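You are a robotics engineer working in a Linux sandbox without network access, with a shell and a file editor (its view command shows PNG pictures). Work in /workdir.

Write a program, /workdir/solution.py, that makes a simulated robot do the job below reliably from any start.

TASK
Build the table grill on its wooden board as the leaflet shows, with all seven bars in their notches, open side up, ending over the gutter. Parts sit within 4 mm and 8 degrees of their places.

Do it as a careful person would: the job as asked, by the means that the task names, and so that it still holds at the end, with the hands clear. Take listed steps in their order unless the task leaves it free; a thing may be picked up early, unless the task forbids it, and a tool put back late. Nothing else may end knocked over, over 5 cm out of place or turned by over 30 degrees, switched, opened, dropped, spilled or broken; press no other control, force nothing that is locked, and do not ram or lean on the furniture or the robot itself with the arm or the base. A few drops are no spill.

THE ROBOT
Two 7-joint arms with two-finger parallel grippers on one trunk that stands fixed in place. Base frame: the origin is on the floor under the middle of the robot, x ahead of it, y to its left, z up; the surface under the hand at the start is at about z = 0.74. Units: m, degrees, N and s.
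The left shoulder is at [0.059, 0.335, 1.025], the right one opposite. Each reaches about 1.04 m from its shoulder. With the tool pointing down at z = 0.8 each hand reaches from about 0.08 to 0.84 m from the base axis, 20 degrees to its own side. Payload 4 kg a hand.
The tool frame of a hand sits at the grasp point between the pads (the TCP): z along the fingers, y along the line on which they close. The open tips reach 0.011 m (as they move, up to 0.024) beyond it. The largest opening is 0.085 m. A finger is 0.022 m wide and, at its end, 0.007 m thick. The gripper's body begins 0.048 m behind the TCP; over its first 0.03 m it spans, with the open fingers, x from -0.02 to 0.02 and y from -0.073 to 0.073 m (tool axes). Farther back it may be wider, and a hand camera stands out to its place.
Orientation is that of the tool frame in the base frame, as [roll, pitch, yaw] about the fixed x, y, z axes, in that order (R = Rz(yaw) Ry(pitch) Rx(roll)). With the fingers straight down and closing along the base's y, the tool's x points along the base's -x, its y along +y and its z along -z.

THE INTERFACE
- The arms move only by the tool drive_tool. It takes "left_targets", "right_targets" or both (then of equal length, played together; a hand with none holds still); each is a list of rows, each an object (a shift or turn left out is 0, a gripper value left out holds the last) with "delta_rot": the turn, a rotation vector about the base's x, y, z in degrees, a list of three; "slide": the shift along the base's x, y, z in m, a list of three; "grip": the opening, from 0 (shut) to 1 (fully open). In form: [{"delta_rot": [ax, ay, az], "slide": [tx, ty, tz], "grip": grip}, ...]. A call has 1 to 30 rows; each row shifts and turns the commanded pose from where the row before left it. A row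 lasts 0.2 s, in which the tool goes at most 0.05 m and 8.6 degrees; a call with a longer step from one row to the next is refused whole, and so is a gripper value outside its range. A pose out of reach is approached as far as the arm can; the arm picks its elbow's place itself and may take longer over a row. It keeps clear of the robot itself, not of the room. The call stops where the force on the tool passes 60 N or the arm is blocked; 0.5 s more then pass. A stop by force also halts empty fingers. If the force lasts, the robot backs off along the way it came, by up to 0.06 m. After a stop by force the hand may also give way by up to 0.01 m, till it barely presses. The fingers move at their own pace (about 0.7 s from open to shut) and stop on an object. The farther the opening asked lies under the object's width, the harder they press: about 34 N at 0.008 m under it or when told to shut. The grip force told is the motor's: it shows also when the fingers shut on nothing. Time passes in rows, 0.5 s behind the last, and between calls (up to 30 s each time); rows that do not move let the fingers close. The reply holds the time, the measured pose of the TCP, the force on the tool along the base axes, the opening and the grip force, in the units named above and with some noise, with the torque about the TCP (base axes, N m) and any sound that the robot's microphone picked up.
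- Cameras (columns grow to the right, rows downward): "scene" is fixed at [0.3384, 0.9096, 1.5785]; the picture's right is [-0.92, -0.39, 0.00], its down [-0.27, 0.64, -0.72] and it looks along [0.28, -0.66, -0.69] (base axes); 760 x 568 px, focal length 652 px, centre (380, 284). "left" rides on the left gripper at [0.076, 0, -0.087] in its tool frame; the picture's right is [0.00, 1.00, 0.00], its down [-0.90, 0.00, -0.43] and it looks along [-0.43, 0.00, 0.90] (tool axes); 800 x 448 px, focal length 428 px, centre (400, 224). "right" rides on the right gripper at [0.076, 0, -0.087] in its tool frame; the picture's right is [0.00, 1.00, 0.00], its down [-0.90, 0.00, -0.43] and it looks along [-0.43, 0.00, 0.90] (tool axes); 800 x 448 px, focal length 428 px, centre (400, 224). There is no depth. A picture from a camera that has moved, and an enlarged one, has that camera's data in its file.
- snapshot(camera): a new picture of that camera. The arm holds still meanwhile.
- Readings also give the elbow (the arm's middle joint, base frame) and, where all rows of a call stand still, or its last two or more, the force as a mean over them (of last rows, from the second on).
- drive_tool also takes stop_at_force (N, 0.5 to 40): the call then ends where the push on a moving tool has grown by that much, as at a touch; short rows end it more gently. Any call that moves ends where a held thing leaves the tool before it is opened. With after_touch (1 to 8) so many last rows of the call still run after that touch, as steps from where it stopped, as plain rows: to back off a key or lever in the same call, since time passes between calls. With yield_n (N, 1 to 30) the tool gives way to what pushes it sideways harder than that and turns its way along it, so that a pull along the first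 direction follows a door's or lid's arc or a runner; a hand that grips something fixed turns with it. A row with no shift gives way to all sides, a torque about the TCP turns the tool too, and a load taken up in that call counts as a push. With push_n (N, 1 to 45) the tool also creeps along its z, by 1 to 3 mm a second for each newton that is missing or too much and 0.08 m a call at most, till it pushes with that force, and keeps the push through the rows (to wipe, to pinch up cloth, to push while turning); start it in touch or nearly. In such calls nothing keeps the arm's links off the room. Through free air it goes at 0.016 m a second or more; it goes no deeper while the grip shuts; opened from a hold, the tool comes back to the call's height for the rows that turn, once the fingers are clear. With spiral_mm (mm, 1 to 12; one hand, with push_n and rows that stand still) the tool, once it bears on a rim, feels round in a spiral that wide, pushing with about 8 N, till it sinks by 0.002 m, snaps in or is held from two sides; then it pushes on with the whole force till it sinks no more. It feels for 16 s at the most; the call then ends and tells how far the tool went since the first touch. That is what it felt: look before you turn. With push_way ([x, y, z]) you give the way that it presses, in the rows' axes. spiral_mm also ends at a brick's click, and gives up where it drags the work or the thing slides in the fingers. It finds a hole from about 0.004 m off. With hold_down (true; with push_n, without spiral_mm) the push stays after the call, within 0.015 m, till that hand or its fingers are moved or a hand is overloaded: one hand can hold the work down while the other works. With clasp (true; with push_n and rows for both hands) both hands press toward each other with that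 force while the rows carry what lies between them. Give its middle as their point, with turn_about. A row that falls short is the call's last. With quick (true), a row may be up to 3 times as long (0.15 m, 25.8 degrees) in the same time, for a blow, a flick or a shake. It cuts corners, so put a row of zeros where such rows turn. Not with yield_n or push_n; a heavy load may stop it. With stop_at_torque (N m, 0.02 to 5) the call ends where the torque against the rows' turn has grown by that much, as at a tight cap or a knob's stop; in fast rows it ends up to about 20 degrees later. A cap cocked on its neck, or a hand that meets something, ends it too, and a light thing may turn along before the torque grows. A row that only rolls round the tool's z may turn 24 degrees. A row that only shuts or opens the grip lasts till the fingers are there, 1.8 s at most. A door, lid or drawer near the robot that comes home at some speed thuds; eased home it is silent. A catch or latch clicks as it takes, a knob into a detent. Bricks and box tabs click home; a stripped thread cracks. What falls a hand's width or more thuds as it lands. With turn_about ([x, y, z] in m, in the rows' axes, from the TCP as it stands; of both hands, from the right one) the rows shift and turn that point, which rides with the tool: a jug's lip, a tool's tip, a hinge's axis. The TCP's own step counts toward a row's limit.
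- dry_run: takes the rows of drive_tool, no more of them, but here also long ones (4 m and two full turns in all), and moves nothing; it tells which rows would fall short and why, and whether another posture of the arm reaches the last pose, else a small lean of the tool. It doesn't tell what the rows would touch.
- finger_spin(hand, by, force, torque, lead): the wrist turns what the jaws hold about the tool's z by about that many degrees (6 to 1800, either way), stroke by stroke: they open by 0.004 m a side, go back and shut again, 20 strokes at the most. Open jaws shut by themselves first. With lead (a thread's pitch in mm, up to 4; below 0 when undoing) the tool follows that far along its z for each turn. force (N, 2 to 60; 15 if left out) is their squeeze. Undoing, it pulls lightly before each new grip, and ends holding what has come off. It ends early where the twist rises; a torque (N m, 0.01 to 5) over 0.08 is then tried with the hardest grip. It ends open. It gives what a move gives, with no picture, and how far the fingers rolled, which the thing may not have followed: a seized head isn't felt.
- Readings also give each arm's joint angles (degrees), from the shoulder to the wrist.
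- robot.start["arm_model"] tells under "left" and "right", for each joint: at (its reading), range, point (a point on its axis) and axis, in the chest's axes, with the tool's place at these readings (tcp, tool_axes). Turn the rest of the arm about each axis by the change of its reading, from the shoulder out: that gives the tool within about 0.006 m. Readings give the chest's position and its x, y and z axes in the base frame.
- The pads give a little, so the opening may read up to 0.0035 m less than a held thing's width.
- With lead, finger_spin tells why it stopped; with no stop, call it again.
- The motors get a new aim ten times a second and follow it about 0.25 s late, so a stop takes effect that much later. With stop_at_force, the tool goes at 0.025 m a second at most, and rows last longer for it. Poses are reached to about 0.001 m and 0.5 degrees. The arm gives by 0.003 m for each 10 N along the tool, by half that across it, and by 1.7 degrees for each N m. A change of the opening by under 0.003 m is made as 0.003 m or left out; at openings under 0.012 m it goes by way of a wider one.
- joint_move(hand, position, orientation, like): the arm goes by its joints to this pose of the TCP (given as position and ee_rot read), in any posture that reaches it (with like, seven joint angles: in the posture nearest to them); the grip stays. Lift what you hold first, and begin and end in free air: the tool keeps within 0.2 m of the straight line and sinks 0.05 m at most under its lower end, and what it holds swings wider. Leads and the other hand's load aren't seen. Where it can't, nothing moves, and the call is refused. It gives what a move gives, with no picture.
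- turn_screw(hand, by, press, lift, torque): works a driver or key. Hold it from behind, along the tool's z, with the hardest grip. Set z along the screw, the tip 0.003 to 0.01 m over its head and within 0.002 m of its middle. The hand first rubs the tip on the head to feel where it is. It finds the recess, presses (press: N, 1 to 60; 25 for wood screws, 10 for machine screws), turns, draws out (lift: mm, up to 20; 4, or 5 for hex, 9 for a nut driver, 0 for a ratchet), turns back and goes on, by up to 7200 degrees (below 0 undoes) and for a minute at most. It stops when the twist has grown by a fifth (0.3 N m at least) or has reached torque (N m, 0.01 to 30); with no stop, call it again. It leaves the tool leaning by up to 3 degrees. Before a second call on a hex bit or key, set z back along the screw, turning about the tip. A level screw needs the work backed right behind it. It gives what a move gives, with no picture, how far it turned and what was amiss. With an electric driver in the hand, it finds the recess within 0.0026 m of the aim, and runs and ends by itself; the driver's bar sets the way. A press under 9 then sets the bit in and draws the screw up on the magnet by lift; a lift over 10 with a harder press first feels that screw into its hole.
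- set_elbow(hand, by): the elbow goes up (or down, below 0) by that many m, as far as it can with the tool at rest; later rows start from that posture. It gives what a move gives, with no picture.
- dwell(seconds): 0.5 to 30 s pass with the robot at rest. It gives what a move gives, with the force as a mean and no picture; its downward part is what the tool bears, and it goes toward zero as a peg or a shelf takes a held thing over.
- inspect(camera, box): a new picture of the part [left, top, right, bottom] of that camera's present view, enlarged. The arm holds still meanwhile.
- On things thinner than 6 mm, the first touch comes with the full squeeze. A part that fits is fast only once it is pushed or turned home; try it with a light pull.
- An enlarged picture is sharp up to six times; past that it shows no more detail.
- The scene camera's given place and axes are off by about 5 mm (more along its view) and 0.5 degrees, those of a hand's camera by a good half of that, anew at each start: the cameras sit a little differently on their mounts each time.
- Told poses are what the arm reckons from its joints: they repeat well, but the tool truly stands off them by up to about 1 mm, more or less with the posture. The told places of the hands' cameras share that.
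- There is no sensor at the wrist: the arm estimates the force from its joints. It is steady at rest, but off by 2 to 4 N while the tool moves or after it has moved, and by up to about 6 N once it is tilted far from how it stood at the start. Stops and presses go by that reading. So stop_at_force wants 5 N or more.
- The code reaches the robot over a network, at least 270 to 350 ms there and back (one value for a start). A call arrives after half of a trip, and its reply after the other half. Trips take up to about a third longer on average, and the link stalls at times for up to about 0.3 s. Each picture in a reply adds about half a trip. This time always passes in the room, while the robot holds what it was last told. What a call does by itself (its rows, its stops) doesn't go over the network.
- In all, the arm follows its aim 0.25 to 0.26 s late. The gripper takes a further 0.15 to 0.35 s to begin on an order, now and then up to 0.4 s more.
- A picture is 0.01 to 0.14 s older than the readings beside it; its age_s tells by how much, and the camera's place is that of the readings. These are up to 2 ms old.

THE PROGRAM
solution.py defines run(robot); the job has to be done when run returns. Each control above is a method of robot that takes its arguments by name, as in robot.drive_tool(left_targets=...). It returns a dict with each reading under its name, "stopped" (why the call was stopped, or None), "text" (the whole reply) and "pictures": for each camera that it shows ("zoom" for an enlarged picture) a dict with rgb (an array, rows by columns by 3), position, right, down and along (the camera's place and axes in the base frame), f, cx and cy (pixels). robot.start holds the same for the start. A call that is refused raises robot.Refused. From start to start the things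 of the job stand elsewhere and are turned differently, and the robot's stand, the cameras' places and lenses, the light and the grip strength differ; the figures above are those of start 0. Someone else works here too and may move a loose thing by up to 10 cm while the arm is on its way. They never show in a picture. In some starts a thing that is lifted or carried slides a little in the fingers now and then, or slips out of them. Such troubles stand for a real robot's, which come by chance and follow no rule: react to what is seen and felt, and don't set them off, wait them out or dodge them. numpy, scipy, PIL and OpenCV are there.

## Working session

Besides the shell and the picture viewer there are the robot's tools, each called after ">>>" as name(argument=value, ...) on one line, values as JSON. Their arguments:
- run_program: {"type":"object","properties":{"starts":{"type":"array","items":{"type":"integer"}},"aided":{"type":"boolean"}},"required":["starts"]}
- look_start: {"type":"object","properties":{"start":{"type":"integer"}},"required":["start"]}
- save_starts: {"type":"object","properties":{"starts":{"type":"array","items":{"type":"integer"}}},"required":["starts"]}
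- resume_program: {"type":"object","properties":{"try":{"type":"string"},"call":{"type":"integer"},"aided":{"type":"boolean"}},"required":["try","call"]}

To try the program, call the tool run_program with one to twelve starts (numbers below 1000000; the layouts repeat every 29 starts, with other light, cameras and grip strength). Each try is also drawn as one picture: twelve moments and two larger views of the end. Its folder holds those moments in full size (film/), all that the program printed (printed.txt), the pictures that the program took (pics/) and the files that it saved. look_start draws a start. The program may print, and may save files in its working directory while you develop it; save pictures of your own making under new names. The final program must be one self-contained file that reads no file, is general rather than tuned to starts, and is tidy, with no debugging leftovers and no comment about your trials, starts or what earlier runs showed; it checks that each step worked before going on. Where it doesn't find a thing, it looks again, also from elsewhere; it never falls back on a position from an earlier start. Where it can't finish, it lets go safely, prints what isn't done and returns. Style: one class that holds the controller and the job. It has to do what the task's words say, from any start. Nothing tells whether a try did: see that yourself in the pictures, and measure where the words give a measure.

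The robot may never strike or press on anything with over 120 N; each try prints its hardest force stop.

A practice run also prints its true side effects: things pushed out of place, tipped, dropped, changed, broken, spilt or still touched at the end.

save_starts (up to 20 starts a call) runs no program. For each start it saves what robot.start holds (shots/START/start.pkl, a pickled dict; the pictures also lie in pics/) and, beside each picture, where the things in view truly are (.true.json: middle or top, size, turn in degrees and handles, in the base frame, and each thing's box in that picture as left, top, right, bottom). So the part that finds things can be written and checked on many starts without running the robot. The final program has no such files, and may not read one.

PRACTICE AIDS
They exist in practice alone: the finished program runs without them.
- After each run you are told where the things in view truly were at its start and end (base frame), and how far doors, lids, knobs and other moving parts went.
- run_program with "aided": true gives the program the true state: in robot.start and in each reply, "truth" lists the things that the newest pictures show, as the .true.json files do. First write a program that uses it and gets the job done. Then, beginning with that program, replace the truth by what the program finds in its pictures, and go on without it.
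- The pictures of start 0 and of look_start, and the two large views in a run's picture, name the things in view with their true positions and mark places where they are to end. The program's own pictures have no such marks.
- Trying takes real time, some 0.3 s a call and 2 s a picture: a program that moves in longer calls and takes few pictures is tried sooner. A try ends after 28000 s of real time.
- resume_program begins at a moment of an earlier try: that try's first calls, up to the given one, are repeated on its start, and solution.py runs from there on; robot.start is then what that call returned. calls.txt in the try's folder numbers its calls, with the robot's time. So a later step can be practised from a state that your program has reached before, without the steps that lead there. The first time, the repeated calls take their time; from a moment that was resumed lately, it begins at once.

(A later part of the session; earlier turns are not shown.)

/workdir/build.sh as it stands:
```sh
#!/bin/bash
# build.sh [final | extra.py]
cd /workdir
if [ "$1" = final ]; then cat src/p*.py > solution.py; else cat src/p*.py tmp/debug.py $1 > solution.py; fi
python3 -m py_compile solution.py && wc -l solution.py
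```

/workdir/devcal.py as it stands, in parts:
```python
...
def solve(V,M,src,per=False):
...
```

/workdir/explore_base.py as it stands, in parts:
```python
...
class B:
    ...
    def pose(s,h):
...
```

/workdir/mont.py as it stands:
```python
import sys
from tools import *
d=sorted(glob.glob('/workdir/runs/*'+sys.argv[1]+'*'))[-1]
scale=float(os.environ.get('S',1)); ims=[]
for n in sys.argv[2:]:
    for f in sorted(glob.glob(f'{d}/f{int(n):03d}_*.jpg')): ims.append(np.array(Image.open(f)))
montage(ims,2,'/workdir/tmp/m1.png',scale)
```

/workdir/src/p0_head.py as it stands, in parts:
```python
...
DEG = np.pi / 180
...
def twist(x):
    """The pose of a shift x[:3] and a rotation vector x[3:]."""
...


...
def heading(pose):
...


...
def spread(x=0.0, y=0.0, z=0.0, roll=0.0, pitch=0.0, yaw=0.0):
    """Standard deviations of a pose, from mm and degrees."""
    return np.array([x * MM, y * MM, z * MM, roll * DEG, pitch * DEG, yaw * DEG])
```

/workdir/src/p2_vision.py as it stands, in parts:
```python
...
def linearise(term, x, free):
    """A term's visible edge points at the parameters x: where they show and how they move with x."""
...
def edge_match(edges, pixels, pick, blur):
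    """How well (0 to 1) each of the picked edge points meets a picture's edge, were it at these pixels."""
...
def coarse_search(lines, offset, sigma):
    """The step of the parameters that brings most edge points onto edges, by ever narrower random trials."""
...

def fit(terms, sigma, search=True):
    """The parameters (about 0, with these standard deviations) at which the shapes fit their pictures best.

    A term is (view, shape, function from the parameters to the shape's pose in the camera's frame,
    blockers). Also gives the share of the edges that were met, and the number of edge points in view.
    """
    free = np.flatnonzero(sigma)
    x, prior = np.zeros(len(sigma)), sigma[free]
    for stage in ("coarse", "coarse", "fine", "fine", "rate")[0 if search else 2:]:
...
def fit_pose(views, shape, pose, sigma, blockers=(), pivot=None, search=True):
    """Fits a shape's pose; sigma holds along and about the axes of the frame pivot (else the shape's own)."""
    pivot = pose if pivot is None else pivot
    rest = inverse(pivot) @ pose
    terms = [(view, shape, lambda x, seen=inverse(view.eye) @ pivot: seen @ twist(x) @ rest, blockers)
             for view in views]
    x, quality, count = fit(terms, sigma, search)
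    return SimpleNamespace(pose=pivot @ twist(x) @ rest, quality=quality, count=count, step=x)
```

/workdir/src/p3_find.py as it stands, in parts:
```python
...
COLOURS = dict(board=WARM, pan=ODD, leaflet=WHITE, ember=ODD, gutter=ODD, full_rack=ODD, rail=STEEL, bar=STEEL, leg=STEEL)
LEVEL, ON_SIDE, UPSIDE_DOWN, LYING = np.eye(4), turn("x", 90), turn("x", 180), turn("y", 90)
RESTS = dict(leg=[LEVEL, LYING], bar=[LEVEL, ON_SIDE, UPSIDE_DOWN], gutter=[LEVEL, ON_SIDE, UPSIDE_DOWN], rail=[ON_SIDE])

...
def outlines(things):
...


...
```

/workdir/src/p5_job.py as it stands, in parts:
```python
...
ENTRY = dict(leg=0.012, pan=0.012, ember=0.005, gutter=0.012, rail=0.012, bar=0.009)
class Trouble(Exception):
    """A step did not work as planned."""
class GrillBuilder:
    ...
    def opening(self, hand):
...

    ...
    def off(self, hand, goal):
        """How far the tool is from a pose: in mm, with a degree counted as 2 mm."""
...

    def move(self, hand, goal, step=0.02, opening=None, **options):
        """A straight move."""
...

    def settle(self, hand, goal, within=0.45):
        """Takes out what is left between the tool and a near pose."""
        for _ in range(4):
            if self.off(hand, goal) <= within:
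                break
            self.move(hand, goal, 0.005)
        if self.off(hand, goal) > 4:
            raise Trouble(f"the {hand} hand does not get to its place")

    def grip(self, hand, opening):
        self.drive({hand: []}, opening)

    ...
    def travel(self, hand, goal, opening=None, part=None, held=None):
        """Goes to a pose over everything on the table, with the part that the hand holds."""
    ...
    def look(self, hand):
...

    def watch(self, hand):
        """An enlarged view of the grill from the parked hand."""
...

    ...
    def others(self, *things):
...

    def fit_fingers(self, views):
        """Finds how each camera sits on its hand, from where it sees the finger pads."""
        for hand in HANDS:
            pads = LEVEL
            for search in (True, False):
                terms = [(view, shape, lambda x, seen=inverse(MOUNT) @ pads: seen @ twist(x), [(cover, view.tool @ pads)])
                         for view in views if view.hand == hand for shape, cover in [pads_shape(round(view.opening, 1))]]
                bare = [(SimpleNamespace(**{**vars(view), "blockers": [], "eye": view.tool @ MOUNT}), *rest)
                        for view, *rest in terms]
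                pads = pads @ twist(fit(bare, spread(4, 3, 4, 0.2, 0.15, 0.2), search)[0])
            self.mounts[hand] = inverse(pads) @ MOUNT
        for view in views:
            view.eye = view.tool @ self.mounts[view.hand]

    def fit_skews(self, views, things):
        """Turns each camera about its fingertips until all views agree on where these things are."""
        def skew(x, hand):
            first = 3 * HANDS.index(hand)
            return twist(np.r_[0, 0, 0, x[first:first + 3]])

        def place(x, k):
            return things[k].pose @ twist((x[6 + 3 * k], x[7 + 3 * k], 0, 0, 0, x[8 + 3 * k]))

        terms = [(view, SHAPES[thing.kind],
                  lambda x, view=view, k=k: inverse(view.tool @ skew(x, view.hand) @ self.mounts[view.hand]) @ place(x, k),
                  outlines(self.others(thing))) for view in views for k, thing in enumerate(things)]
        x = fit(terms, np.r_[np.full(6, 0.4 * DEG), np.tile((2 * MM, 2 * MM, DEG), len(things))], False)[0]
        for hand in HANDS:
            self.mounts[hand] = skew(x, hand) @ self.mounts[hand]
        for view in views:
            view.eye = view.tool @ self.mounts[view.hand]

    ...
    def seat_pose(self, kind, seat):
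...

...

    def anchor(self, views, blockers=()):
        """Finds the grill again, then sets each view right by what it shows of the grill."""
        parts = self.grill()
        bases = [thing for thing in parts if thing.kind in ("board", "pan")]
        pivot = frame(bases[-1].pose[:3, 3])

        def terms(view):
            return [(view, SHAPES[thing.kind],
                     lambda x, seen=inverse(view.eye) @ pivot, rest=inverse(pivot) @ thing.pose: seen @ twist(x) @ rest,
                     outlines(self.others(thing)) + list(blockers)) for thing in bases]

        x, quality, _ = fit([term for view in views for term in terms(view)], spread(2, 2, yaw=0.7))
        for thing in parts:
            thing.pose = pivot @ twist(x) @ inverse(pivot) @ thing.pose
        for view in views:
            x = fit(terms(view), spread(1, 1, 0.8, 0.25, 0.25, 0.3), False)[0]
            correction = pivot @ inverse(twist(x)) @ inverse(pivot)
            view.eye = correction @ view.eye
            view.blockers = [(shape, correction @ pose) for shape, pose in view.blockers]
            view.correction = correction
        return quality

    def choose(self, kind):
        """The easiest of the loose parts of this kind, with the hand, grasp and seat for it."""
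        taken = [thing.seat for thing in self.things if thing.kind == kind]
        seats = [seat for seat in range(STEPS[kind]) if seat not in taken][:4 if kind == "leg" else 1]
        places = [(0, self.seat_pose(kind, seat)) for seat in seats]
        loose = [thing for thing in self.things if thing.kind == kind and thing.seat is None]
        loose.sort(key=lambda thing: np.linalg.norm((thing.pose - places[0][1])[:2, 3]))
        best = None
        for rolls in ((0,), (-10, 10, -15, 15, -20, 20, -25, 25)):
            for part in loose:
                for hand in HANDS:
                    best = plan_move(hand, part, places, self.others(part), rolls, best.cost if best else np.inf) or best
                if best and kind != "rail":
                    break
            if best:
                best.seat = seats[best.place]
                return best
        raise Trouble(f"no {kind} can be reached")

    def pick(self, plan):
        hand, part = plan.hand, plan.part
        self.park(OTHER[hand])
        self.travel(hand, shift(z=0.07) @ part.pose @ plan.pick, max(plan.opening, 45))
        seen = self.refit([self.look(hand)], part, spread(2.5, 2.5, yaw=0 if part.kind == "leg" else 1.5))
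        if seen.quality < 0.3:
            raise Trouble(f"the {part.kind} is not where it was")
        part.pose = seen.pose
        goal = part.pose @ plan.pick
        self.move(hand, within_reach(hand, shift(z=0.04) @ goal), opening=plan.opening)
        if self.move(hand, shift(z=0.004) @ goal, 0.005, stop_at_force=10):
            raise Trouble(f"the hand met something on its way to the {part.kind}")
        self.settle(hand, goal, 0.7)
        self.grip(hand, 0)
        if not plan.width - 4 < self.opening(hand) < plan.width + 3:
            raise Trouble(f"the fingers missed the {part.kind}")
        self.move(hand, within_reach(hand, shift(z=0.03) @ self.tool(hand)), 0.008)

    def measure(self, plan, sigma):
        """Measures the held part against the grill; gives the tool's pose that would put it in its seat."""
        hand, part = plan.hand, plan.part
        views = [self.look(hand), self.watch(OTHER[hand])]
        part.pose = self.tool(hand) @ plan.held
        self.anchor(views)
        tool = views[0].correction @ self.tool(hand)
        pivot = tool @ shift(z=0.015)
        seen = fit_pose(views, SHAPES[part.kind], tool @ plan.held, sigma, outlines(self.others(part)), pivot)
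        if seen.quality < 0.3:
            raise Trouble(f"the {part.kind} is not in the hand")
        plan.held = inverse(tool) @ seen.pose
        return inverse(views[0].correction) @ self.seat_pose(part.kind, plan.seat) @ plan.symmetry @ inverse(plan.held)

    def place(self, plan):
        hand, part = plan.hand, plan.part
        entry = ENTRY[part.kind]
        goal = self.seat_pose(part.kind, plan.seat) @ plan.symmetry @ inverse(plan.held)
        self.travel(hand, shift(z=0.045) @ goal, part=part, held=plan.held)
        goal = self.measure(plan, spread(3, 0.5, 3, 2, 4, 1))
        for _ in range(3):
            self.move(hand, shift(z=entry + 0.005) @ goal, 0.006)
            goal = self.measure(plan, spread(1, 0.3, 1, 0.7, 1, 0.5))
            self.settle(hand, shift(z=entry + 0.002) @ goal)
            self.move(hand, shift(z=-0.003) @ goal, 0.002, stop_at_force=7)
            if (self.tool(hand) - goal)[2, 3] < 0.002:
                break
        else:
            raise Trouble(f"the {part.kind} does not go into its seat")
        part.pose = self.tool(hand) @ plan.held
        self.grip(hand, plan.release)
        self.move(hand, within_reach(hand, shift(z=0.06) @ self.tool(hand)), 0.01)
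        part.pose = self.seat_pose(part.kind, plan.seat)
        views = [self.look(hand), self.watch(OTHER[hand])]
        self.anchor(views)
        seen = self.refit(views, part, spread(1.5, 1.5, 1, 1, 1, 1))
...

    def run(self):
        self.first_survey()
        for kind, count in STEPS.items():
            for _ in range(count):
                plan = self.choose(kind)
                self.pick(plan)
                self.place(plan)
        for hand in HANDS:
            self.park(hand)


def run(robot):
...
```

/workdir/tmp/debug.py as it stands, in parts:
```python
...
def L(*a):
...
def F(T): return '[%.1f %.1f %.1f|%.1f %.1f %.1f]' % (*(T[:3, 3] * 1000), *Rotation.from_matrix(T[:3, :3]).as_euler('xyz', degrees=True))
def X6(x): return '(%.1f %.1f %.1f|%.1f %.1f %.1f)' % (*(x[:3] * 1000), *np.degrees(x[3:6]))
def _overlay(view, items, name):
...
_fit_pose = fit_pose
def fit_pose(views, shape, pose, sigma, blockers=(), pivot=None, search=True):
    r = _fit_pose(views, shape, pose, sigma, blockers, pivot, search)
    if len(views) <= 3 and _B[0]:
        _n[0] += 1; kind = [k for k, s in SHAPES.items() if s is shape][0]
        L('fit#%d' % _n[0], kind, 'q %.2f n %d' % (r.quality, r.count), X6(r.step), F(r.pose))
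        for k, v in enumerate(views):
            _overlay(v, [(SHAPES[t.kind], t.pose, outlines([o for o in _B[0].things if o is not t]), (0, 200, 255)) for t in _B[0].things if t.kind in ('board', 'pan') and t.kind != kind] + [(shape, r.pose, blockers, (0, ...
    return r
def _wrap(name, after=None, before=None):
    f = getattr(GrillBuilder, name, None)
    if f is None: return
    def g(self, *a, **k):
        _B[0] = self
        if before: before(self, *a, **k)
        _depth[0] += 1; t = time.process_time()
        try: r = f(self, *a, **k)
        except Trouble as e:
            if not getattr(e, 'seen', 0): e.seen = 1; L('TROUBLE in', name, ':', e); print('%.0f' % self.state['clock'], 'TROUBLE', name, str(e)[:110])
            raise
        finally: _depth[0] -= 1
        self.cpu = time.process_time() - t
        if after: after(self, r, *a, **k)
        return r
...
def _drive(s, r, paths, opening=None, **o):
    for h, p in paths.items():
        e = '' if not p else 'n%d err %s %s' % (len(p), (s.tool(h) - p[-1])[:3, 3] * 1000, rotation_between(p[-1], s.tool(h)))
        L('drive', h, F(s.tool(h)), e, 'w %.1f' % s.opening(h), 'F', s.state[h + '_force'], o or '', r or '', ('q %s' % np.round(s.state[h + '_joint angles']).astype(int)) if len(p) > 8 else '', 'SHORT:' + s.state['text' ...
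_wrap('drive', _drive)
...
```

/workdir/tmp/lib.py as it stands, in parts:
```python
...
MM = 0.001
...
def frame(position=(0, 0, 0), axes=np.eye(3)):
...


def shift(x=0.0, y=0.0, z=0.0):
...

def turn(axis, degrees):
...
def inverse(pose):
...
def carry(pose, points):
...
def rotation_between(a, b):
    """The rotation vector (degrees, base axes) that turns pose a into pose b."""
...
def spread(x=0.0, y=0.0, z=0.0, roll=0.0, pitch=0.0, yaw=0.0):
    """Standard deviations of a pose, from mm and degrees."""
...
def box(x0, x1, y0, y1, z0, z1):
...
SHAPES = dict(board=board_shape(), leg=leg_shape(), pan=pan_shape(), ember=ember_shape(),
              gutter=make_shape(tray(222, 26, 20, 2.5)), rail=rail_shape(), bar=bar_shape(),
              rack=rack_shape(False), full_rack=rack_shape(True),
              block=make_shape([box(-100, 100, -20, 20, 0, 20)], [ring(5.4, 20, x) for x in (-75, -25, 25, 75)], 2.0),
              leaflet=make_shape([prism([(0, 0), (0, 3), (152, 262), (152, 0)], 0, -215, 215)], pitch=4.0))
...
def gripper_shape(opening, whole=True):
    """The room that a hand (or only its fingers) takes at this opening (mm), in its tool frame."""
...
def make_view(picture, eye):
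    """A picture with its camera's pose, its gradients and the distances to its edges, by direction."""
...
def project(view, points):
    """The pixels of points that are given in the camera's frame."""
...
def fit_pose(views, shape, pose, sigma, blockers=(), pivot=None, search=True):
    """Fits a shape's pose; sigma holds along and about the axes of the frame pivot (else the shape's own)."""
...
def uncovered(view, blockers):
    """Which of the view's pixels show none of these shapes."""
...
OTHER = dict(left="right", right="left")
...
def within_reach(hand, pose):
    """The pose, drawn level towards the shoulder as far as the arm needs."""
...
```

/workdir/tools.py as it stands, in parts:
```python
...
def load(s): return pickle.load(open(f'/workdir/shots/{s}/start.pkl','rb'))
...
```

```bash
cd /workdir && cat > tmp/t6.py <<'E'
from dev import *
T,out=pickle.load(open('runs/009_start13/small.pkl','rb')); W=pickle.load(open('runs/008_start13/world.pkl','rb')); M=W['mounts']['left']
sift=cv2.SIFT_create(contrastThreshold=0.01)
B=shift(0.547,0.068,0.74)@turn('z',-93.8); cmd=T.copy(); ref=None
for (s,r),tool,q,P in out:
    cmd=frame(cmd[:3,3]+np.array(s)*MM,Rotation.from_rotvec(r,degrees=True).as_matrix()@cmd[:3,:3])
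    v=make_view(P,tool@M); v.blockers=[(gripper_shape(85,False),tool)]
    if ref is None:
        B=fit_pose([v],SHAPES['board'],B,spread(3,3,2,.5,.5,1)).pose
        g0=cv2.cvtColor(P['rgb'],cv2.COLOR_RGB2GRAY); 
        m=np.zeros(g0.shape,np.uint8); cv2.fillConvexPoly(m,cv2.convexHull(project(v,carry(inverse(v.eye)@B,box(-133,133,-88,88,24,24)*MM)).astype(np.int32)),1); m&=uncovered(v,[]); m[:40]=0
        px=cv2.goodFeaturesToTrack(g0,300,0.005,8,mask=m); ray=np.c_[(px[:,0]-v.centre)/v.f,np.ones(len(px))]@v.eye[:3,:3].T; Bi=inverse(B); o=carry(Bi,v.eye[:3,3]); d=ray@Bi[:3,:3].T; X=carry(B,o+d*((0.024-o[2])/d[:,2])[:,None]); ref=1
    g=cv2.cvtColor(P['rgb'],cv2.COLOR_RGB2GRAY); guess=project(v,carry(inverse(v.eye),X)).astype(np.float32)[:,None]
    p1,st,_=cv2.calcOpticalFlowPyrLK(g0,g,px,guess.copy(),winSize=(21,21),maxLevel=1,flags=cv2.OPTFLOW_USE_INITIAL_FLOW)
    from scipy.optimize import least_squares
    def true(x): return frame(tool[:3,3]+x[:3]*MM,Rotation.from_rotvec(x[3:],degrees=True).as_matrix()@tool[:3,:3])
    x=least_squares(lambda x:(project(v,carry(inverse(true(x)@M),X))-p1[:,0]).ravel(),np.zeros(6),loss='cauchy',f_scale=.3).x
    print('%-28s'%str((s,r)),'told-cmd',((tool-cmd)[:3,3]*1000).round(1),rotation_between(cmd,tool).round(2),'true-told',x.round(2),q)
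E
./py tmp/t6.py
```

```text
((0, 0, 0), (0, 0, 0))       told-cmd [-0.8  0.5  0.5] [-0.09 -0.   -0.03] true-told [ 0. -0. -0.  0.  0. -0.] [34.2, 24.7, 3.1, 101.6, 14.8, 37.5, -42.1]
((0, 0, 0), (0, 0, 0))       told-cmd [-0.8  0.5  0.5] [-0.09 -0.   -0.03] true-told [ 1.4  -0.93  0.41  0.24  0.39 -0.04] [34.2, 24.7, 3.1, 101.6, 14.8, 37.5, -42.1]
((0, 0, 0), (0, 0, 0))       told-cmd [-0.8  0.5  0.5] [-0.09 -0.   -0.03] true-told [ 0.2   0.06 -0.07 -0.04  0.06  0.01] [34.2, 24.7, 3.1, 101.6, 14.8, 37.5, -42.1]
((0.3, 0, 0), (0, 0, 0))     told-cmd [-1.1  0.5  0.5] [-0.09 -0.   -0.03] true-told [ 1.84 -3.83  0.97  1.05  0.44 -0.14] [34.2, 24.7, 3.1, 101.6, 14.8, 37.5, -42.1]
((0.3, 0, 0), (0, 0, 0))     told-cmd [-1.4  0.5  0.5] [-0.09 -0.   -0.03] true-told [ 0.77 -0.43  0.3   0.12  0.22 -0.01] [34.2, 24.7, 3.1, 101.6, 14.8, 37.5, -42.1]
((0.3, 0, 0), (0, 0, 0))     told-cmd [-0.8  1.1  0.3] [-0.09 -0.   -0.03] true-told [ 2.1  -0.33  0.17 -0.    0.66  0.01] [34.1, 24.7, 3.1, 101.4, 14.8, 37.6, -42.0]
((0.3, 0, 0), (0, 0, 0))     told-cmd [-1.1  1.1  0.4] [-0.09 -0.   -0.03] true-told [ 0.49 -0.47  0.31  0.06  0.14 -0.01] [34.1, 24.7, 3.1, 101.4, 14.8, 37.6, -42.0]
((-0.3, 0, 0), (0, 0, 0))    told-cmd [-0.8  1.1  0.4] [-0.09 -0.   -0.03] true-told [ 0.11 -0.59  0.09  0.05  0.02  0.02] [34.1, 24.7, 3.1, 101.4, 14.8, 37.6, -42.0]
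((-0.3, 0, 0), (0, 0, 0))    told-cmd [-0.5  1.1  0.4] [-0.09 -0.   -0.03] true-told [ 0.3  -0.17  0.16 -0.03  0.07  0.02] [34.1, 24.7, 3.1, 101.4, 14.8, 37.6, -42.0]
((-0.3, 0, 0), (0, 0, 0))    told-cmd [-1.   0.4  0.5] [-0.09 -0.   -0.03] true-told [-0.01  0.05  0.1  -0.01  0.    0.02] [34.3, 24.6, 3.1, 101.6, 14.8, 37.5, -42.1]
((-0.3, 0, 0), (0, 0, 0))    told-cmd [-0.7  0.4  0.4] [-0.09 -0.   -0.03] true-told [ 0.85 -0.39  0.24  0.1   0.27 -0.03] [34.2, 24.7, 3.1, 101.6, 14.8, 37.5, -42.1]
((1, 0, 0), (0, 0, 0))       told-cmd [-0.7  0.9  0.4] [-0.09 -0.   -0.03] true-told [ 0.1   0.24 -0.11 -0.1   0.09  0.03] [34.1, 24.7, 3.1, 101.4, 14.8, 37.6, -42.0]
((-1, 0, 0), (0, 0, 0))      told-cmd [-0.6  0.6  0.6] [-0.09 -0.   -0.03] true-told [-1.76 -0.86  0.09  0.23 -0.53 -0.03] [34.3, 24.6, 3.1, 101.6, 14.8, 37.5, -42.1]
((1, 0, 0), (0, 0, 0))       told-cmd [-0.7  1.   0.2] [-0.09 -0.   -0.03] true-told [ 0.14 -0.27  0.19 -0.01  0.1   0.03] [34.1, 24.7, 3.1, 101.4, 14.8, 37.6, -42.0]
((-1, 0, 0), (0, 0, 0))      told-cmd [-0.7  0.4  0.6] [-0.09 -0.   -0.03] true-told [ 0.05 -0.05  0.09 -0.01  0.02  0.02] [34.3, 24.6, 3.1, 101.6, 14.8, 37.6, -42.1]
((0, 0, 0), (0, 0, 0.15))    told-cmd [-0.7  0.4  0.6] [-0.09 -0.   -0.18] true-told [-0.03  0.06 -0.01 -0.01  0.    0.02] [34.2, 24.7, 3.1, 101.5, 14.8, 37.6, -42.1]
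((0, 0, 0), (0, 0, 0.15))    told-cmd [-0.7  0.3  0.6] [-0.09 -0.    0.17] true-told [ 0.41  0.02 -0.19 -0.02  0.14  0.01] [34.5, 24.7, 3.3, 101.4, 14.9, 37.7, -42.7]
((0, 0, 0), (0, 0, 0.15))    told-cmd [-0.7  0.3  0.6] [-0.09 -0.    0.02] true-told [ 1.23 -0.89  0.05  0.26  0.38 -0.01] [34.5, 24.7, 3.3, 101.5, 14.9, 37.7, -42.7]
((0, 0, 0), (0, 0, -0.15))   told-cmd [-0.7  0.3  0.6] [-0.09 -0.    0.17] true-told [ 2.02 -0.09  0.26  0.08  0.62 -0.07] [34.5, 24.7, 3.3, 101.5, 14.9, 37.7, -42.7]
((0, 0, 0), (0, 0, -0.15))   told-cmd [-0.7  0.3  0.6] [-0.09 -0.    0.32] true-told [ 0.13  0.64 -0.11 -0.16  0.05  0.03] [34.5, 24.7, 3.3, 101.5, 14.9, 37.7, -42.7]
((0, 0, 0), (0, 0, -0.15))   told-cmd [-0.7  0.4  0.6] [-0.09 -0.   -0.03] true-told [ 0.16  0.31  0.14 -0.09  0.04  0.01] [34.2, 24.6, 3.1, 101.6, 14.8, 37.5, -42.1]
((0, 0, 0), (0, 0, 1))       told-cmd [-0.6  0.2  0.6] [-0.09 -0.   -0.03] true-told [ 0.23  0.1   0.03  0.    0.1  -0.02] [34.8, 24.8, 3.6, 101.4, 15.0, 37.9, -43.3]
((0, 0, 0), (0, 0, -1))      told-cmd [-0.7  0.3  0.7] [-0.09 -0.   -0.03] true-told [ 0.75 -0.07  0.1   0.03  0.2  -0.  ] [34.2, 24.6, 3.1, 101.6, 14.8, 37.5, -42.1]
((0, 0, 10), (0, 0, 0))      told-cmd [-1.1  0.6  0.4] [-0.09 -0.   -0.03] true-told [ 0.53 -0.08  0.03 -0.01  0.14  0.01] [34.1, 23.8, 2.9, 100.8, 14.5, 39.1, -41.6]
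((0, 0, -10), (0, 0, 0))     told-cmd [-0.8  0.5 -0.4] [-0. -0.  0.] true-told [ 1.6  -1.7   0.89  0.34  0.38 -0.14] [34.3, 24.7, 3.1, 101.6, 14.9, 37.4, -42.1]
((0, 0, 10), (0, 0, 0))      told-cmd [-1.   1.1  0.4] [-0.09 -0.   -0.03] true-told [ 1.98 -1.31  0.82  0.27  0.56 -0.08] [34.1, 23.8, 2.9, 100.8, 14.5, 39.1, -41.6]
((0, 0, -10), (0, 0, 0))     told-cmd [-0.6  0.7 -0.2] [-0. -0.  0.] true-told [ 1.88 -1.02  1.02  0.13  0.53 -0.11] [34.3, 24.7, 3.1, 101.6, 14.8, 37.4, -42.1]
((0, 0, 10), (0, 0, 0))      told-cmd [-1.   0.8 -0. ] [-0.09 -0.   -0.03] true-told [ 0.04  0.61 -0.04 -0.21  0.    0.01] [34.1, 23.9, 2.9, 100.8, 14.5, 39.1, -41.6]
((0, 0, -10), (0, 0, 0))     told-cmd [-0.7  1.2  0.3] [-0.09 -0.   -0.03] true-told [ 0.91 -0.59  0.19  0.    0.3   0.  ] [34.3, 24.6, 3.2, 101.7, 14.8, 37.5, -42.1]
```

```bash
cd /workdir
ls runs/008_start13/pics | head -8; ls runs/008_start13/pics | tail -4; du -sh runs/008_start13 runs; df -h . | tail -1; cat runs/008_start13/pics/$(ls runs/008_start13/pics | grep json | tail -1); grep -c . runs/008_start13/calls.txt; tail -5 runs/008_start13/calls.txt; grep -n "err\|fit#" runs/008_start13/log.txt | grep -A0 "stop_at_force': 7\|fit#" | cut -c1-150 | sed -n '4,22p'
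```

```text
000_left.json
000_left.png
000_right.json
000_right.png
000_scene.json
000_scene.png
002_left.json
002_left.png
176_left.json
176_left.png
177_zoom.json
177_zoom.png
36M	runs/008_start13
563M	runs
/dev/vda        252G  2.3G   79G   3% /
{"position": [0.52, -0.3826, 1.2], "right": [-0.9972, 0.0006, -0.0744], "down": [-0.0563, 0.6477, 0.7599], "along": [0.0486, 0.762, -0.6458], "f": 856.0, "cx": 400.0, "cy": 224.0, "age_s": 0.031}152
148 251.4 s snapshot
149 252.1 s inspect
150 254.0 s drive_tool
151 255.3 s drive_tool
152 257.4 s drive_tool
--
54:  67.7    fit#3 leg q 0.67 n 289 (-0.1 -0.0 0.3|-0.1 0.4 0.0) [494.3 175.5 801.2|-0.6 0.1 116.0]
--
60:  77.2   drive left [495.1 175.5 802.1|179.6 9.4 -63.9] n9 err [0.08 0.17 3.56] [ 0.   -0.18 -0.26] w 18.9 F [-2.2, -0.3, 0.8] {'stop_at_force': 7}
--
64:  81.2   fit#4 leg q 0.59 n 379 (0.4 0.1 0.2|-0.0 -0.3 -0.0) [495.0 175.7 784.2|0.3 -0.0 -93.7]
--
69:  85.1   fit#5 leg q 0.64 n 201 (1.0 0.4 0.0|0.0 0.0 0.0) [366.0 173.6 772.0|0.0 0.0 0.4]
--
79:  99.9    fit#6 leg q 0.64 n 245 (-0.8 -0.0 0.9|-0.5 -0.2 0.0) [614.5 167.0 829.4|0.8 -0.1 116.7]
--
83: 103.5    fit#7 leg q 0.48 n 256 (0.3 -0.0 -0.3|0.1 0.0 -0.0) [613.1 169.0 800.0|-0.2 0.1 116.5]
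--
89: 112.2   drive left [615.5 165.5 813.3|-179.6 9.9 -64.0] n9 err [-0.62  0.16 12.97] [-0.01  0.05 -0.1 ] w 18.9 F [0.2, 0.5, 1.8] {'stop_at_force': 
--
92: 113.7    fit#8 leg q 0.56 n 255 (-0.5 0.1 0.7|-0.0 0.2 -0.0) [615.7 166.8 801.7|0.0 0.2 116.1]
--
98: 123.4   drive left [615.4 166.1 802.3|-179.5 10.4 -63.5] n9 err [0.7  0.18 2.26] [0.4  0.2  0.02] w 18.9 F [-2.7, 0.0, 3.2] {'stop_at_force': 7}  
--
```

```bash
cd /workdir && python3 - <<'E'
s=open('src/p2_vision.py').read()
old=s[s.index('def fit(terms'):s.index('def fit_pose')]
new='''def fit(terms, sigma, search=True, start=None):
    """The parameters (about 0, with these standard deviations) at which the shapes fit their pictures best.

    A term is (view, shape, function from the parameters to the shape's pose in the camera's frame, blockers).
    """
    free = np.flatnonzero(sigma)
    x, prior = np.zeros(len(sigma)) if start is None else start.copy(), sigma[free]
    for stage in ("coarse", "coarse", "fine", "fine")[0 if search else 2:]:
        lines = [edges for edges in (linearise(term, x, free) for term in terms) if len(edges.weights) >= 8]
        if not lines:
            break
        if stage == "coarse":
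            x[free] += coarse_search(lines, x[free], prior)
            continue
        weights = np.concatenate([edges.weights / (7 + edges.weights.sum() / 50) for edges in lines])
        offsets, clear = map(np.concatenate, zip(*map(edge_offsets, lines)))
        slopes = np.concatenate([np.einsum("ij,ijk->ik", edges.normals, edges.slopes) for edges in lines])
        noise = np.hypot(0.5, 0.15 * np.concatenate([edges.scale for edges in lines]))
        step = np.zeros(len(free))
        for slack in (2.0, 1.6, 1.3, 1.0, 1.0, 1.0):
            gaps = offsets - (slopes @ step)[:, None]
            belief = clear * np.exp(-0.5 * (gaps / (slack * noise[:, None])) ** 2)
            belief *= (weights / noise ** 2 / (belief.sum(1) + 0.15))[:, None]
            system = slopes.T * belief.sum(1) @ slopes + np.diag(prior ** -2)
            step = np.linalg.solve(system, slopes.T @ (belief * offsets).sum(1) - x[free] / prior ** 2)
        x[free] += step
    return x


def rate(terms, x):
    """The share of the terms' edges that meet edges of the pictures, and the number of their points in view."""
    lines = [edges for edges in (linearise(term, x, [0]) for term in terms) if len(edges.weights) >= 8]
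    if not lines:
        return 0.0, 0
    weights = np.concatenate([edges.weights for edges in lines]) ** 2
    met = [edge_match(edges, edges.pixels, slice(None), max(1.2, 0.3 * edges.scale.mean())) for edges in lines]
    return float(np.concatenate(met) @ weights / weights.sum()), len(weights)


'''
s=s.replace(old,new).replace("    x, quality, count = fit(terms, sigma, search)\n","    x = fit(terms, sigma, search)\n    quality, count = rate(terms, x)\n")
s+='''

def fit_on_grill(views, bases, shape, pose, sigma, pivot, blockers, held):
    """Fits a part together with the errors of a near and a far view, which the grill's bases reveal.

    A held part rides with the first view. Gives the part's pose, and that view's error as a pose.
    """
    centres = [frame(pivot[:3, 3]), views[1].eye]

    def error(x, k):
        return centres[k] @ twist(x[6 + 6 * k:12 + 6 * k]) @ inverse(centres[k])

    def part(x):
        return (error(x, 0) if held else LEVEL) @ pivot @ twist(x[:6]) @ inverse(pivot) @ pose

    def seen(x, k):
        return inverse(error(x, k) @ views[k].eye)

    def only(first):
        return sigmas * (np.arange(19) // 6 == first)

    sigmas = np.r_[sigma, spread(1.3, 1.3, 0.8, 0.25, 0.25, 0.3), spread(1.5, 1.5, 1.5, 0.35, 0.35, 0.35), 1.5 * MM]
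    grill = [[(view, base, lambda x, k=k, place=place: seen(x, k) @ place,
               [(shape, pose)] + [other for other in blockers if other[1] is not place]) for base, place in bases]
             for k, view in enumerate(views)]
    own = [(view, shape, lambda x, k=k: shift(z=k * x[18]) @ seen(x, k) @ part(x), blockers) for k, view in enumerate(views)]
    x = np.zeros(19)
    for terms, first in ((grill[0], 1), (grill[1], 2), (own, 0)):
        x = fit(terms, only(first), True, x)
    x = fit(grill[0] + grill[1] + own, sigmas, False, x)
    quality, count = rate(own, x)
    return SimpleNamespace(pose=part(x), quality=quality, count=count, step=x, error=error(x, 0), far_error=error(x, 1),
                           base_quality=rate(grill[0] + grill[1], x)[0])
'''
open('src/p2_vision.py','w').write(s)
s=open('src/p3_find.py').read()
s=s.replace('LEVEL, ON_SIDE, UPSIDE_DOWN, LYING = np.eye(4), turn("x", 90), turn("x", 180), turn("y", 90)\n','')
open('src/p3_find.py','w').write(s)
s=open('src/p0_head.py').read()
s=s.replace('''yaw * DEG])
''','''yaw * DEG])


LEVEL, ON_SIDE, UPSIDE_DOWN, LYING = np.eye(4), turn("x", 90), turn("x", 180), turn("y", 90)
''')
open('src/p0_head.py','w').write(s)
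s=open('src/p5_job.py').read()
s=s.replace('search)[0])','search))').replace('len(things))], False)[0]','len(things))], False)')
old=s[s.index('    def settle('):s.index('    def grip(')]
s=s.replace(old,'''    def settle(self, hand, goal):
        """Takes out what is left between the tool and a near pose, as far as the arm's fineness allows."""
        for _ in range(3):
            here = self.tool(hand)
            slide, spin = (goal - here)[:3, 3], rotation_between(here, goal)
            slide, spin = slide * (np.abs(slide) > (0.55 * MM, 0.55 * MM, 0.8 * MM)), spin * (np.abs(spin) > 0.4)
            if not slide.any() and not spin.any():
                break
            self.move(hand, frame(here[:3, 3] + slide, twist(np.r_[slide, spin * DEG])[:3, :3] @ here[:3, :3]), 0.005)
        if self.off(hand, goal) > 4:
            raise Trouble(f"the {hand} hand does not get to its place")

    def stroke(self, hand, height, step, **options):
        """Goes straight up or down to this height."""
        return self.move(hand, shift(z=height - self.tool(hand)[2, 3]) @ self.tool(hand), step, **options)

''')
old=s[s.index('    def anchor('):s.index('    def choose(')]
s=s.replace(old,'''    def gauge(self, hand, part, sigma, pivot, held):
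        """Measures a part against the grill with both cameras, and puts the grill where this hand finds it."""
        views = [self.look(hand), self.watch(OTHER[hand])]
        bases = outlines(thing for thing in self.grill() if thing.kind in ("board", "pan") and thing is not part)
        seen = fit_on_grill(views, bases, SHAPES[part.kind], part.pose, sigma, pivot, outlines(self.others(part)), held)
        back = inverse(seen.error)
        level = frame(carry(back, pivot[:3, 3]) * (1, 1, 0)) @ turn("z", heading(back)) @ frame(-pivot[:3, 3] * (1, 1, 0))
        for thing in self.grill():
            thing.pose = level @ thing.pose
        seen.pose, seen.rest = level @ seen.pose, back @ inverse(level)
        return seen

''')
old=s[s.index('        if self.move(hand, shift(z=0.004) @ goal'):s.index('        self.grip(hand, 0)')]
s=s.replace(old,'''        if self.move(hand, goal, 0.005, stop_at_force=10):
            raise Trouble(f"the hand met something on its way to the {part.kind}")
        self.settle(hand, goal)
''')
old=s[s.index('    def measure('):s.index('    def run(self)')]
s=s.replace(old,'''    def measure(self, plan, sigma):
        """Measures the held part; gives the tool's pose that would put it in its seat."""
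        part, tool = plan.part, self.tool(plan.hand)
        part.pose = tool @ plan.held
        seen = self.gauge(plan.hand, part, sigma, tool @ shift(z=0.015), True)
        if seen.quality < 0.3:
            raise Trouble(f"the {part.kind} is not in the hand")
        plan.held = inverse(tool) @ seen.rest @ seen.pose
        return seen.rest @ self.seat_pose(part.kind, plan.seat) @ plan.symmetry @ inverse(plan.held)

    def place(self, plan):
        hand, part = plan.hand, plan.part
        entry = ENTRY[part.kind]
        goal = self.seat_pose(part.kind, plan.seat) @ plan.symmetry @ inverse(plan.held)
        self.travel(hand, shift(z=0.045) @ goal, part=part, held=plan.held)
        goal = self.measure(plan, spread(2, 0.4, 2, 1.5, 3, 1))
        for _ in range(3):
            self.move(hand, shift(z=entry + 0.003) @ goal, 0.006)
            goal = self.measure(plan, spread(0.7, 0.3, 0.7, 0.7, 1, 0.5))
            self.settle(hand, shift(z=self.tool(hand)[2, 3] - goal[2, 3]) @ goal)
            self.stroke(hand, goal[2, 3] - 0.003, 0.002, stop_at_force=7)
            if (self.tool(hand) - goal)[2, 3] < 0.002:
                break
        else:
            raise Trouble(f"the {part.kind} does not go into its seat")
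        self.grip(hand, plan.release)
        self.move(hand, within_reach(hand, shift(z=0.06) @ self.tool(hand)), 0.01)
        part.pose = self.seat_pose(part.kind, plan.seat)
        seen = self.gauge(hand, part, spread(1.5, 1.5, 1, 1, 1, 1), part.pose, False)
        part.pose, part.seat = self.seat_pose(part.kind, plan.seat), plan.seat
        if part.kind == "pan":
            offset = inverse(part.pose) @ seen.pose
            part.pose = part.pose @ shift(*offset[:2, 3]) @ turn("z", heading(offset))

''')
open('src/p5_job.py','w').write(s)
s=open('tmp/debug.py').read()
s=s.replace("def _wrap(",'''_fit_on_grill = fit_on_grill
def fit_on_grill(views, bases, shape, pose, sigma, pivot, blockers, held):
    r = _fit_on_grill(views, bases, shape, pose, sigma, pivot, blockers, held)
    _n[0] += 1; name = lambda sh: [k for k, s in SHAPES.items() if s is sh][0]
    L('fit#%d' % _n[0], name(shape), 'held' if held else 'free', 'q %.2f n %d base %.2f' % (r.quality, r.count, r.base_quality), X6(r.step), 'own', X6(r.step[6:]), 'far', X6(r.step[12:]), '%.1f' % (r.step[18] * 1000), F(r.pose))
    for k, (v, e) in enumerate(zip(views, (r.error, r.far_error))):
        w = SimpleNamespace(**vars(v)); w.eye = e @ v.eye
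        _overlay(w, [(b, p, [(shape, r.pose)] + [o for o in blockers if o[1] is not p], (0, 200, 255)) for b, p in bases] + [(shape, r.pose, blockers, (0, 255, 0))], 'f%03d_%d.jpg' % (_n[0], k))
    pickle.dump(dict(views=[dict(rgb=v.rgb, f=v.f, cx=v.centre[0] + .5, cy=v.centre[1] + .5, eye=v.eye, tool=v.tool, hand=v.hand, opening=v.opening, other=v.blockers[0][1] if v.hand == 'right' else v.blockers[1][1]) for v in views], bases=[(name(b), p) for b, p in bases], kind=name(shape), pose=pose, sigma=sigma, pivot=pivot, blockers=[(name(b), p) for b, p in blockers], held=held), open('g%03d.pkl' % _n[0], 'wb'))
    return r
def _wrap(''',1)
s=s.replace("L('drive', h, F(s.tool(h)), e, 'w %.1f' % s.opening(h), 'F', s.state[h + '_force'], o or '', r or '',","L('drive', h[0], F(s.tool(h)), e, 'w %.1f' % s.opening(h), 'F', np.array(s.state[h + '_force']), *o.values(), ('STOP ' + (r[:16] if 'as was asked' in r else r)) if r else '',")
s=s.replace("'n%d err %s %s' % (len(p), (s.tool(h) - p[-1])[:3, 3] * 1000, rotation_between(p[-1], s.tool(h)))","'n%d err %s' % (len(p), X6(np.r_[(s.tool(h) - p[-1])[:3, 3], DEG * rotation_between(p[-1], s.tool(h))]))")
open('tmp/debug.py','w').write(s)
s=open('dev.py').read()
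s=s.replace("search)[0])","search))")
open('dev.py','w').write(s)
E
./build.sh
```

```text
1220 solution.py
```

>>> run_program(starts=[13])

```text
start 13: the program ran to its end; ended at 302 s after 156 calls; force stops 0; side effects: asado gutter is still touched; picture: runs/010_start13/film.png
truly, at the start (base frame, m): wooden grill board middle [0.547, 0.068, 0.752], turned -94.0 degrees; steel grill leg middle [0.366, 0.174, 0.772], turned -96.0 degrees; steel grill leg middle [0.417, 0.2, 0.772], turned 120.0 degrees; steel grill leg middle [0.358, 0.063, 0.772], turned 139.0 degrees; steel grill leg middle [0.357, 0.114, 0.772], turned -18.0 degrees; black fire pan middle [0.663, 0.388, 0.78], turned -82.0 degrees; brown ember pan middle [0.431, 0.363, 0.752], turned -78.0 degrees; brass grease gutter middle [0.7, 0.062, 0.75], turned 91.0 degrees; notched rail middle [0.679, -0.263, 0.765], turned -82.0 degrees; notched rail middle [0.726, -0.256, 0.765], turned -82.0 degrees; steel channel bar middle [0.478, -0.132, 0.748], turned -89.0 degrees; steel channel bar middle [0.447, -0.171, 0.748], turned -90.0 degrees; steel channel bar middle [0.532, -0.256, 0.748], turned -92.0 degrees; steel channel bar middle [0.366, -0.057, 0.748], turned -1.0 degrees; steel channel bar middle [0.444, -0.298, 0.748], turned -88.0 degrees; steel channel bar middle [0.456, -0.337, 0.748], turned -91.0 degrees
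truly, at the end (base frame, m): wooden grill board middle [0.547, 0.068, 0.752], turned -94.0 degrees; steel grill leg middle [0.613, 0.168, 0.784], turned -85.0 degrees; steel grill leg middle [0.494, 0.177, 0.784], turned 26.0 degrees; steel grill leg middle [0.48, -0.033, 0.784], turned 165.0 degrees; steel grill leg middle [0.6, -0.041, 0.784], turned 174.0 degrees; black fire pan middle [0.53, 0.068, 0.844], turned -94.0 degrees; brown ember pan middle [0.547, 0.069, 0.819], turned 86.0 degrees; brass grease gutter middle [0.453, 0.078, 0.846], turned 87.0 degrees; notched rail middle [0.679, -0.263, 0.765], turned -82.0 degrees; notched rail middle [0.726, -0.256, 0.765], turned -82.0 degrees; steel channel bar middle [0.478, -0.132, 0.748], turned -89.0 degrees; steel channel bar middle [0.447, -0.171, 0.748], turned -90.0 degrees; steel channel bar middle [0.532, -0.256, 0.748], turned -92.0 degrees; steel channel bar middle [0.366, -0.057, 0.748], turned -1.0 degrees; steel channel bar middle [0.444, -0.298, 0.748], turned -88.0 degrees; steel channel bar middle [0.456, -0.337, 0.748], turned -91.0 degrees
301 TROUBLE place the gutter does not go into its seat
Traceback (most recent call last):
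  File "solution.py", line 1141, in run
    self.place(plan)
    ~~~~~~~~~~^^^^^^
  File "solution.py", line 1191, in g
    try: r = f(self, *a, **k)
             ~^^^^^^^^^^^^^^^
  File "solution.py", line 1125, in place
    raise Trouble(f"the {part.kind} does not go into its seat")
<run_path>.Trouble: the gutter does not go into its seat
end 301.3 seated 6
```

```bash
cd /workdir && grep -E "PLAN|fit#|STOP|TROUBLE" runs/010_start13/log.txt | cut -c1-200 | sed -e 's/  */ /g' | tail -34; ./py mont.py 010_ 23 27 28
```

```text
 106.4 drive l [614.5 166.7 802.5|-179.7 9.5 -63.5] n9 err (0.0 0.5 3.4|-0.0 0.0 -0.0) w 18.9 F [ 1.4 -0.1 2.6] 7 STOP stopped in row 1 q [ 15 55 -11 66 17 67 34] 
 110.5 fit#8 leg free q 0.61 n 382 base 0.82 (0.2 0.4 0.2|0.4 -0.2 0.0) own (-0.1 0.3 0.4|0.0 0.0 0.0) far (-0.4 -0.5 0.0|-0.1 0.1 -0.0) 0.2 [613.9 168.5 784.2|0.4 -0.2 -93.5]
 110.5 PLAN leg left cost 0.1 seat 2 open 39 31 part [357.7 63.0 772.0|0.0 0.0 -0.1] pick [357.7 63.0 790.4|-180.0 0.0 -90.1] held [0.0 0.0 18.4|180.0 0.0 180.0] cpu 0.1
 115.5 fit#9 leg q 0.64 n 198 (0.1 -0.1 0.0|0.0 0.0 0.0) [357.8 62.9 772.0|0.0 0.0 -0.1]
 126.6 fit#10 leg held q 0.68 n 232 base 0.82 (-0.1 -0.1 0.2|-0.5 -0.2 -0.0) own (0.0 -0.5 0.4|-0.2 0.0 -0.1) far (0.2 -0.6 0.1|-0.1 0.1 -0.0) 0.6 [480.5 -33.7 829.1|0.5 -0.2 116.4]
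 130.7 fit#11 leg held q 0.68 n 208 base 0.77 (0.1 0.0 -0.0|0.1 0.2 -0.0) own (0.1 -0.2 0.6|-0.2 -0.1 0.1) far (0.2 -0.3 0.3|-0.1 0.1 -0.1) 0.8 [480.8 -33.3 799.4|-0.1 0.1 116.4]
 135.6 drive l [481.1 -33.3 802.5|-179.5 0.1 -63.7] n10 err (0.5 0.0 3.6|0.0 0.0 -0.0) w 18.9 F [0. 0.1 2.2] 7 STOP stopped in row 1 q [ 33 49 -14 81 14 52 13] 
 139.6 fit#12 leg free q 0.63 n 388 base 0.84 (0.7 0.6 0.5|0.2 0.1 0.0) own (-0.2 -0.1 -0.2|0.0 -0.1 -0.0) far (0.3 -0.4 0.5|-0.1 0.1 0.0) 1.0 [481.1 -33.6 784.5|0.2 0.1 -93.6]
 139.6 PLAN leg left cost 0.1 seat 3 open 39 31 part [356.8 114.2 772.0|0.0 0.0 0.2] pick [358.4 115.1 790.2|180.0 10.0 30.2] held [1.4 0.0 18.3|180.0 -10.0 180.0] cpu 0.0
 145.6 fit#13 leg q 0.65 n 202 (-0.3 0.3 0.0|0.0 0.0 0.0) [356.5 114.6 772.0|0.0 0.0 0.2]
 160.8 fit#14 leg held q 0.75 n 221 base 0.82 (-0.2 -0.1 0.6|-0.1 -0.3 0.0) own (-0.2 0.0 1.1|0.1 0.1 0.0) far (-0.3 -0.3 0.7|-0.1 0.1 -0.0) 0.4 [599.9 -40.8 829.5|0.3 -0.6 41.7]
 164.8 fit#15 leg held q 0.65 n 218 base 0.76 (-0.0 0.0 0.1|-0.0 0.2 0.0) own (0.2 -0.3 0.7|0.1 0.0 0.0) far (0.0 -0.0 0.5|-0.0 0.0 0.2) 0.3 [600.7 -40.3 798.3|0.0 0.2 41.7]
 173.6 fit#16 leg free q 0.64 n 389 base 0.82 (0.4 -0.0 0.6|0.0 0.1 -0.0) own (0.0 0.4 0.5|0.2 0.1 0.0) far (-0.4 -0.4 0.9|-0.1 0.1 0.0) 0.5 [600.4 -40.5 784.6|0.0 0.1 -93.7]
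 173.6 PLAN pan left cost 0.0 seat 0 open 23 15 part [678.4 390.5 740.0|0.0 0.0 -81.6] pick [600.8 379.0 782.3|-180.0 0.0 -81.6] held [0.0 -78.5 42.3|180.0 0.0 0.0] cpu 0.1
 179.5 fit#17 pan q 0.57 n 748 (0.3 0.3 0.0|0.0 0.0 -0.1) [678.7 390.8 740.0|0.0 0.0 -81.7]
 196.2 fit#18 pan held q 0.52 n 1705 base 0.86 (-1.9 -0.2 0.5|-0.7 0.7 0.2) own (-1.0 -0.8 0.4|-0.2 0.1 -0.0) far (0.6 -0.1 1.1|-0.1 0.0 -0.0) -1.7 [546.4 67.9 848.0|-0.7 -0.8 -94.2]
 200.2 fit#19 pan held q 0.55 n 1693 base 0.87 (-0.1 -0.1 0.2|0.0 -0.2 0.0) own (-0.0 0.5 0.4|-0.1 0.2 0.1) far (0.6 -0.1 1.2|-0.2 -0.0 -0.2) -0.1 [548.6 70.7 818.9|0.2 0.5 -93.4]
 206.4 drive l [469.1 71.7 846.7|-179.1 0.4 -93.4] n10 err (-0.3 0.1 3.0|-0.4 -0.1 -0.1) w 3.2 F [-0.7 -0.2 -3.4] 7 STOP stopped in row 1 q [ 18 38 -22 95 19 50 44] 
 210.7 fit#20 pan free q 0.59 n 2047 base 0.79 (-0.9 -0.1 0.3|0.3 0.0 0.2) own (0.1 -0.2 0.4|-0.0 0.3 -0.3) far (0.7 0.3 0.8|-0.0 -0.0 -0.0) -0.6 [548.3 69.3 804.3|0.3 0.0 -93.6]
 210.7 PLAN ember left cost 1.0 seat 0 open 23 15 part [429.8 362.6 740.0|0.0 0.0 101.8] pick [469.5 370.8 776.3|-180.0 0.0 101.8] held [0.0 -40.5 36.3|180.0 0.0 180.0] cpu 0.6
 221.8 fit#21 ember q 0.72 n 881 (-0.0 0.3 0.0|0.0 0.0 0.4) [429.8 362.9 740.0|0.0 0.0 102.2]
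 239.9 fit#22 ember held q 0.80 n 1544 base 0.55 (-0.3 0.2 1.0|-1.1 -0.1 -0.1) own (0.7 0.1 0.1|0.1 -0.2 0.1) far (-0.8 0.2 0.2|0.0 0.1 -0.1) 0.6 [549.3 69.6 850.0|0.8 -0.5 87.0]
 244.2 fit#23 ember held q 0.78 n 1539 base 0.50 (0.0 -0.1 0.1|-0.0 -0.1 -0.0) own (-0.5 0.2 0.4|0.1 -0.2 0.1) far (0.0 0.2 -0.3|0.0 0.1 -0.1) 0.8 [546.9 69.8 815.3|0.2 -0.1 86.5]
 252.8 fit#24 ember free q 0.79 n 1761 base 0.54 (-0.0 0.0 -0.1|0.2 0.2 -0.1) own (0.8 -0.7 0.5|0.0 0.0 -0.1) far (0.1 -0.1 -0.3|0.0 0.0 -0.0) 1.0 [548.0 69.0 806.9|0.2 0.2 -93.6]
 252.8 PLAN gutter left cost 1.0 seat 0 open 15.5 14.5 part [699.0 61.4 740.0|0.0 0.0 90.9] pick [687.2 61.3 776.3|180.0 0.0 -89.1] held [0.0 -11.8 36.3|180.0 0.0 0.0] cpu 0.7
 259.2 fit#25 gutter q 0.79 n 550 (1.1 -1.8 0.0|0.0 0.0 0.3) [700.0 59.7 740.0|0.0 0.0 91.2]
 275.9 fit#26 gutter held q 0.65 n 951 base 0.50 (1.0 0.2 3.1|-0.9 -0.2 0.1) own (0.8 -0.2 0.4|-0.0 -0.2 0.1) far (-1.5 0.6 0.8|0.0 0.1 0.3) -0.7 [453.1 73.5 871.5|-0.6 0.3 -93.2]
 279.9 fit#27 gutter held q 0.65 n 799 base 0.47 (-0.3 -0.0 0.2|-0.1 -0.0 -0.0) own (-0.4 0.1 0.3|-0.1 -0.1 0.0) far (-1.1 0.5 0.9|0.0 0.2 0.4) 0.3 [451.2 76.6 843.5|-0.2 -0.0 -93.2]
 285.5 drive l [441.2 76.0 874.7|-179.3 0.0 -93.3] n9 err (0.0 -0.6 9.4|0.2 -0.0 0.0) w 2.9 F [ 1.1 -1.6 2.6] 7 STOP stopped in row 7 q [ 20 32 -20 99 14 50 47] 
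 287.1 fit#28 gutter held q 0.66 n 866 base 0.49 (-0.2 0.0 0.7|-0.2 -2.4 0.0) own (0.1 0.2 -0.0|-0.0 -0.1 -0.0) far (-0.8 0.5 0.9|0.0 0.1 0.4) 0.3 [452.0 77.3 843.0|-0.4 2.5 -93.9]
 292.9 drive l [440.8 76.8 874.8|-178.7 -2.7 -93.8] n9 err (0.2 -0.2 8.5|0.1 -0.0 0.0) w 2.9 F [-0.2 0.1 1. ] 7 STOP stopped in row 8 q [ 18 32 -22 101 13 47 49] 
 294.4 fit#29 gutter held q 0.70 n 887 base 0.47 (-0.1 -0.1 0.4|-0.3 -2.3 0.0) own (-0.4 -0.0 0.1|0.1 -0.1 0.1) far (-0.8 0.6 0.9|0.1 0.1 0.4) 0.0 [451.9 76.4 843.1|-0.2 2.4 -93.3]
 301.3 drive l [440.4 77.0 874.6|-179.1 -5.0 -93.4] n9 err (-0.7 -0.1 8.1|0.1 0.4 -0.0) w 2.9 F [ 0.6 -0.6 2.7] 7 STOP stopped in row 7 q [ 15 32 -23 102 11 46 51] 
 301.3 TROUBLE in place : the gutter does not go into its seat
```

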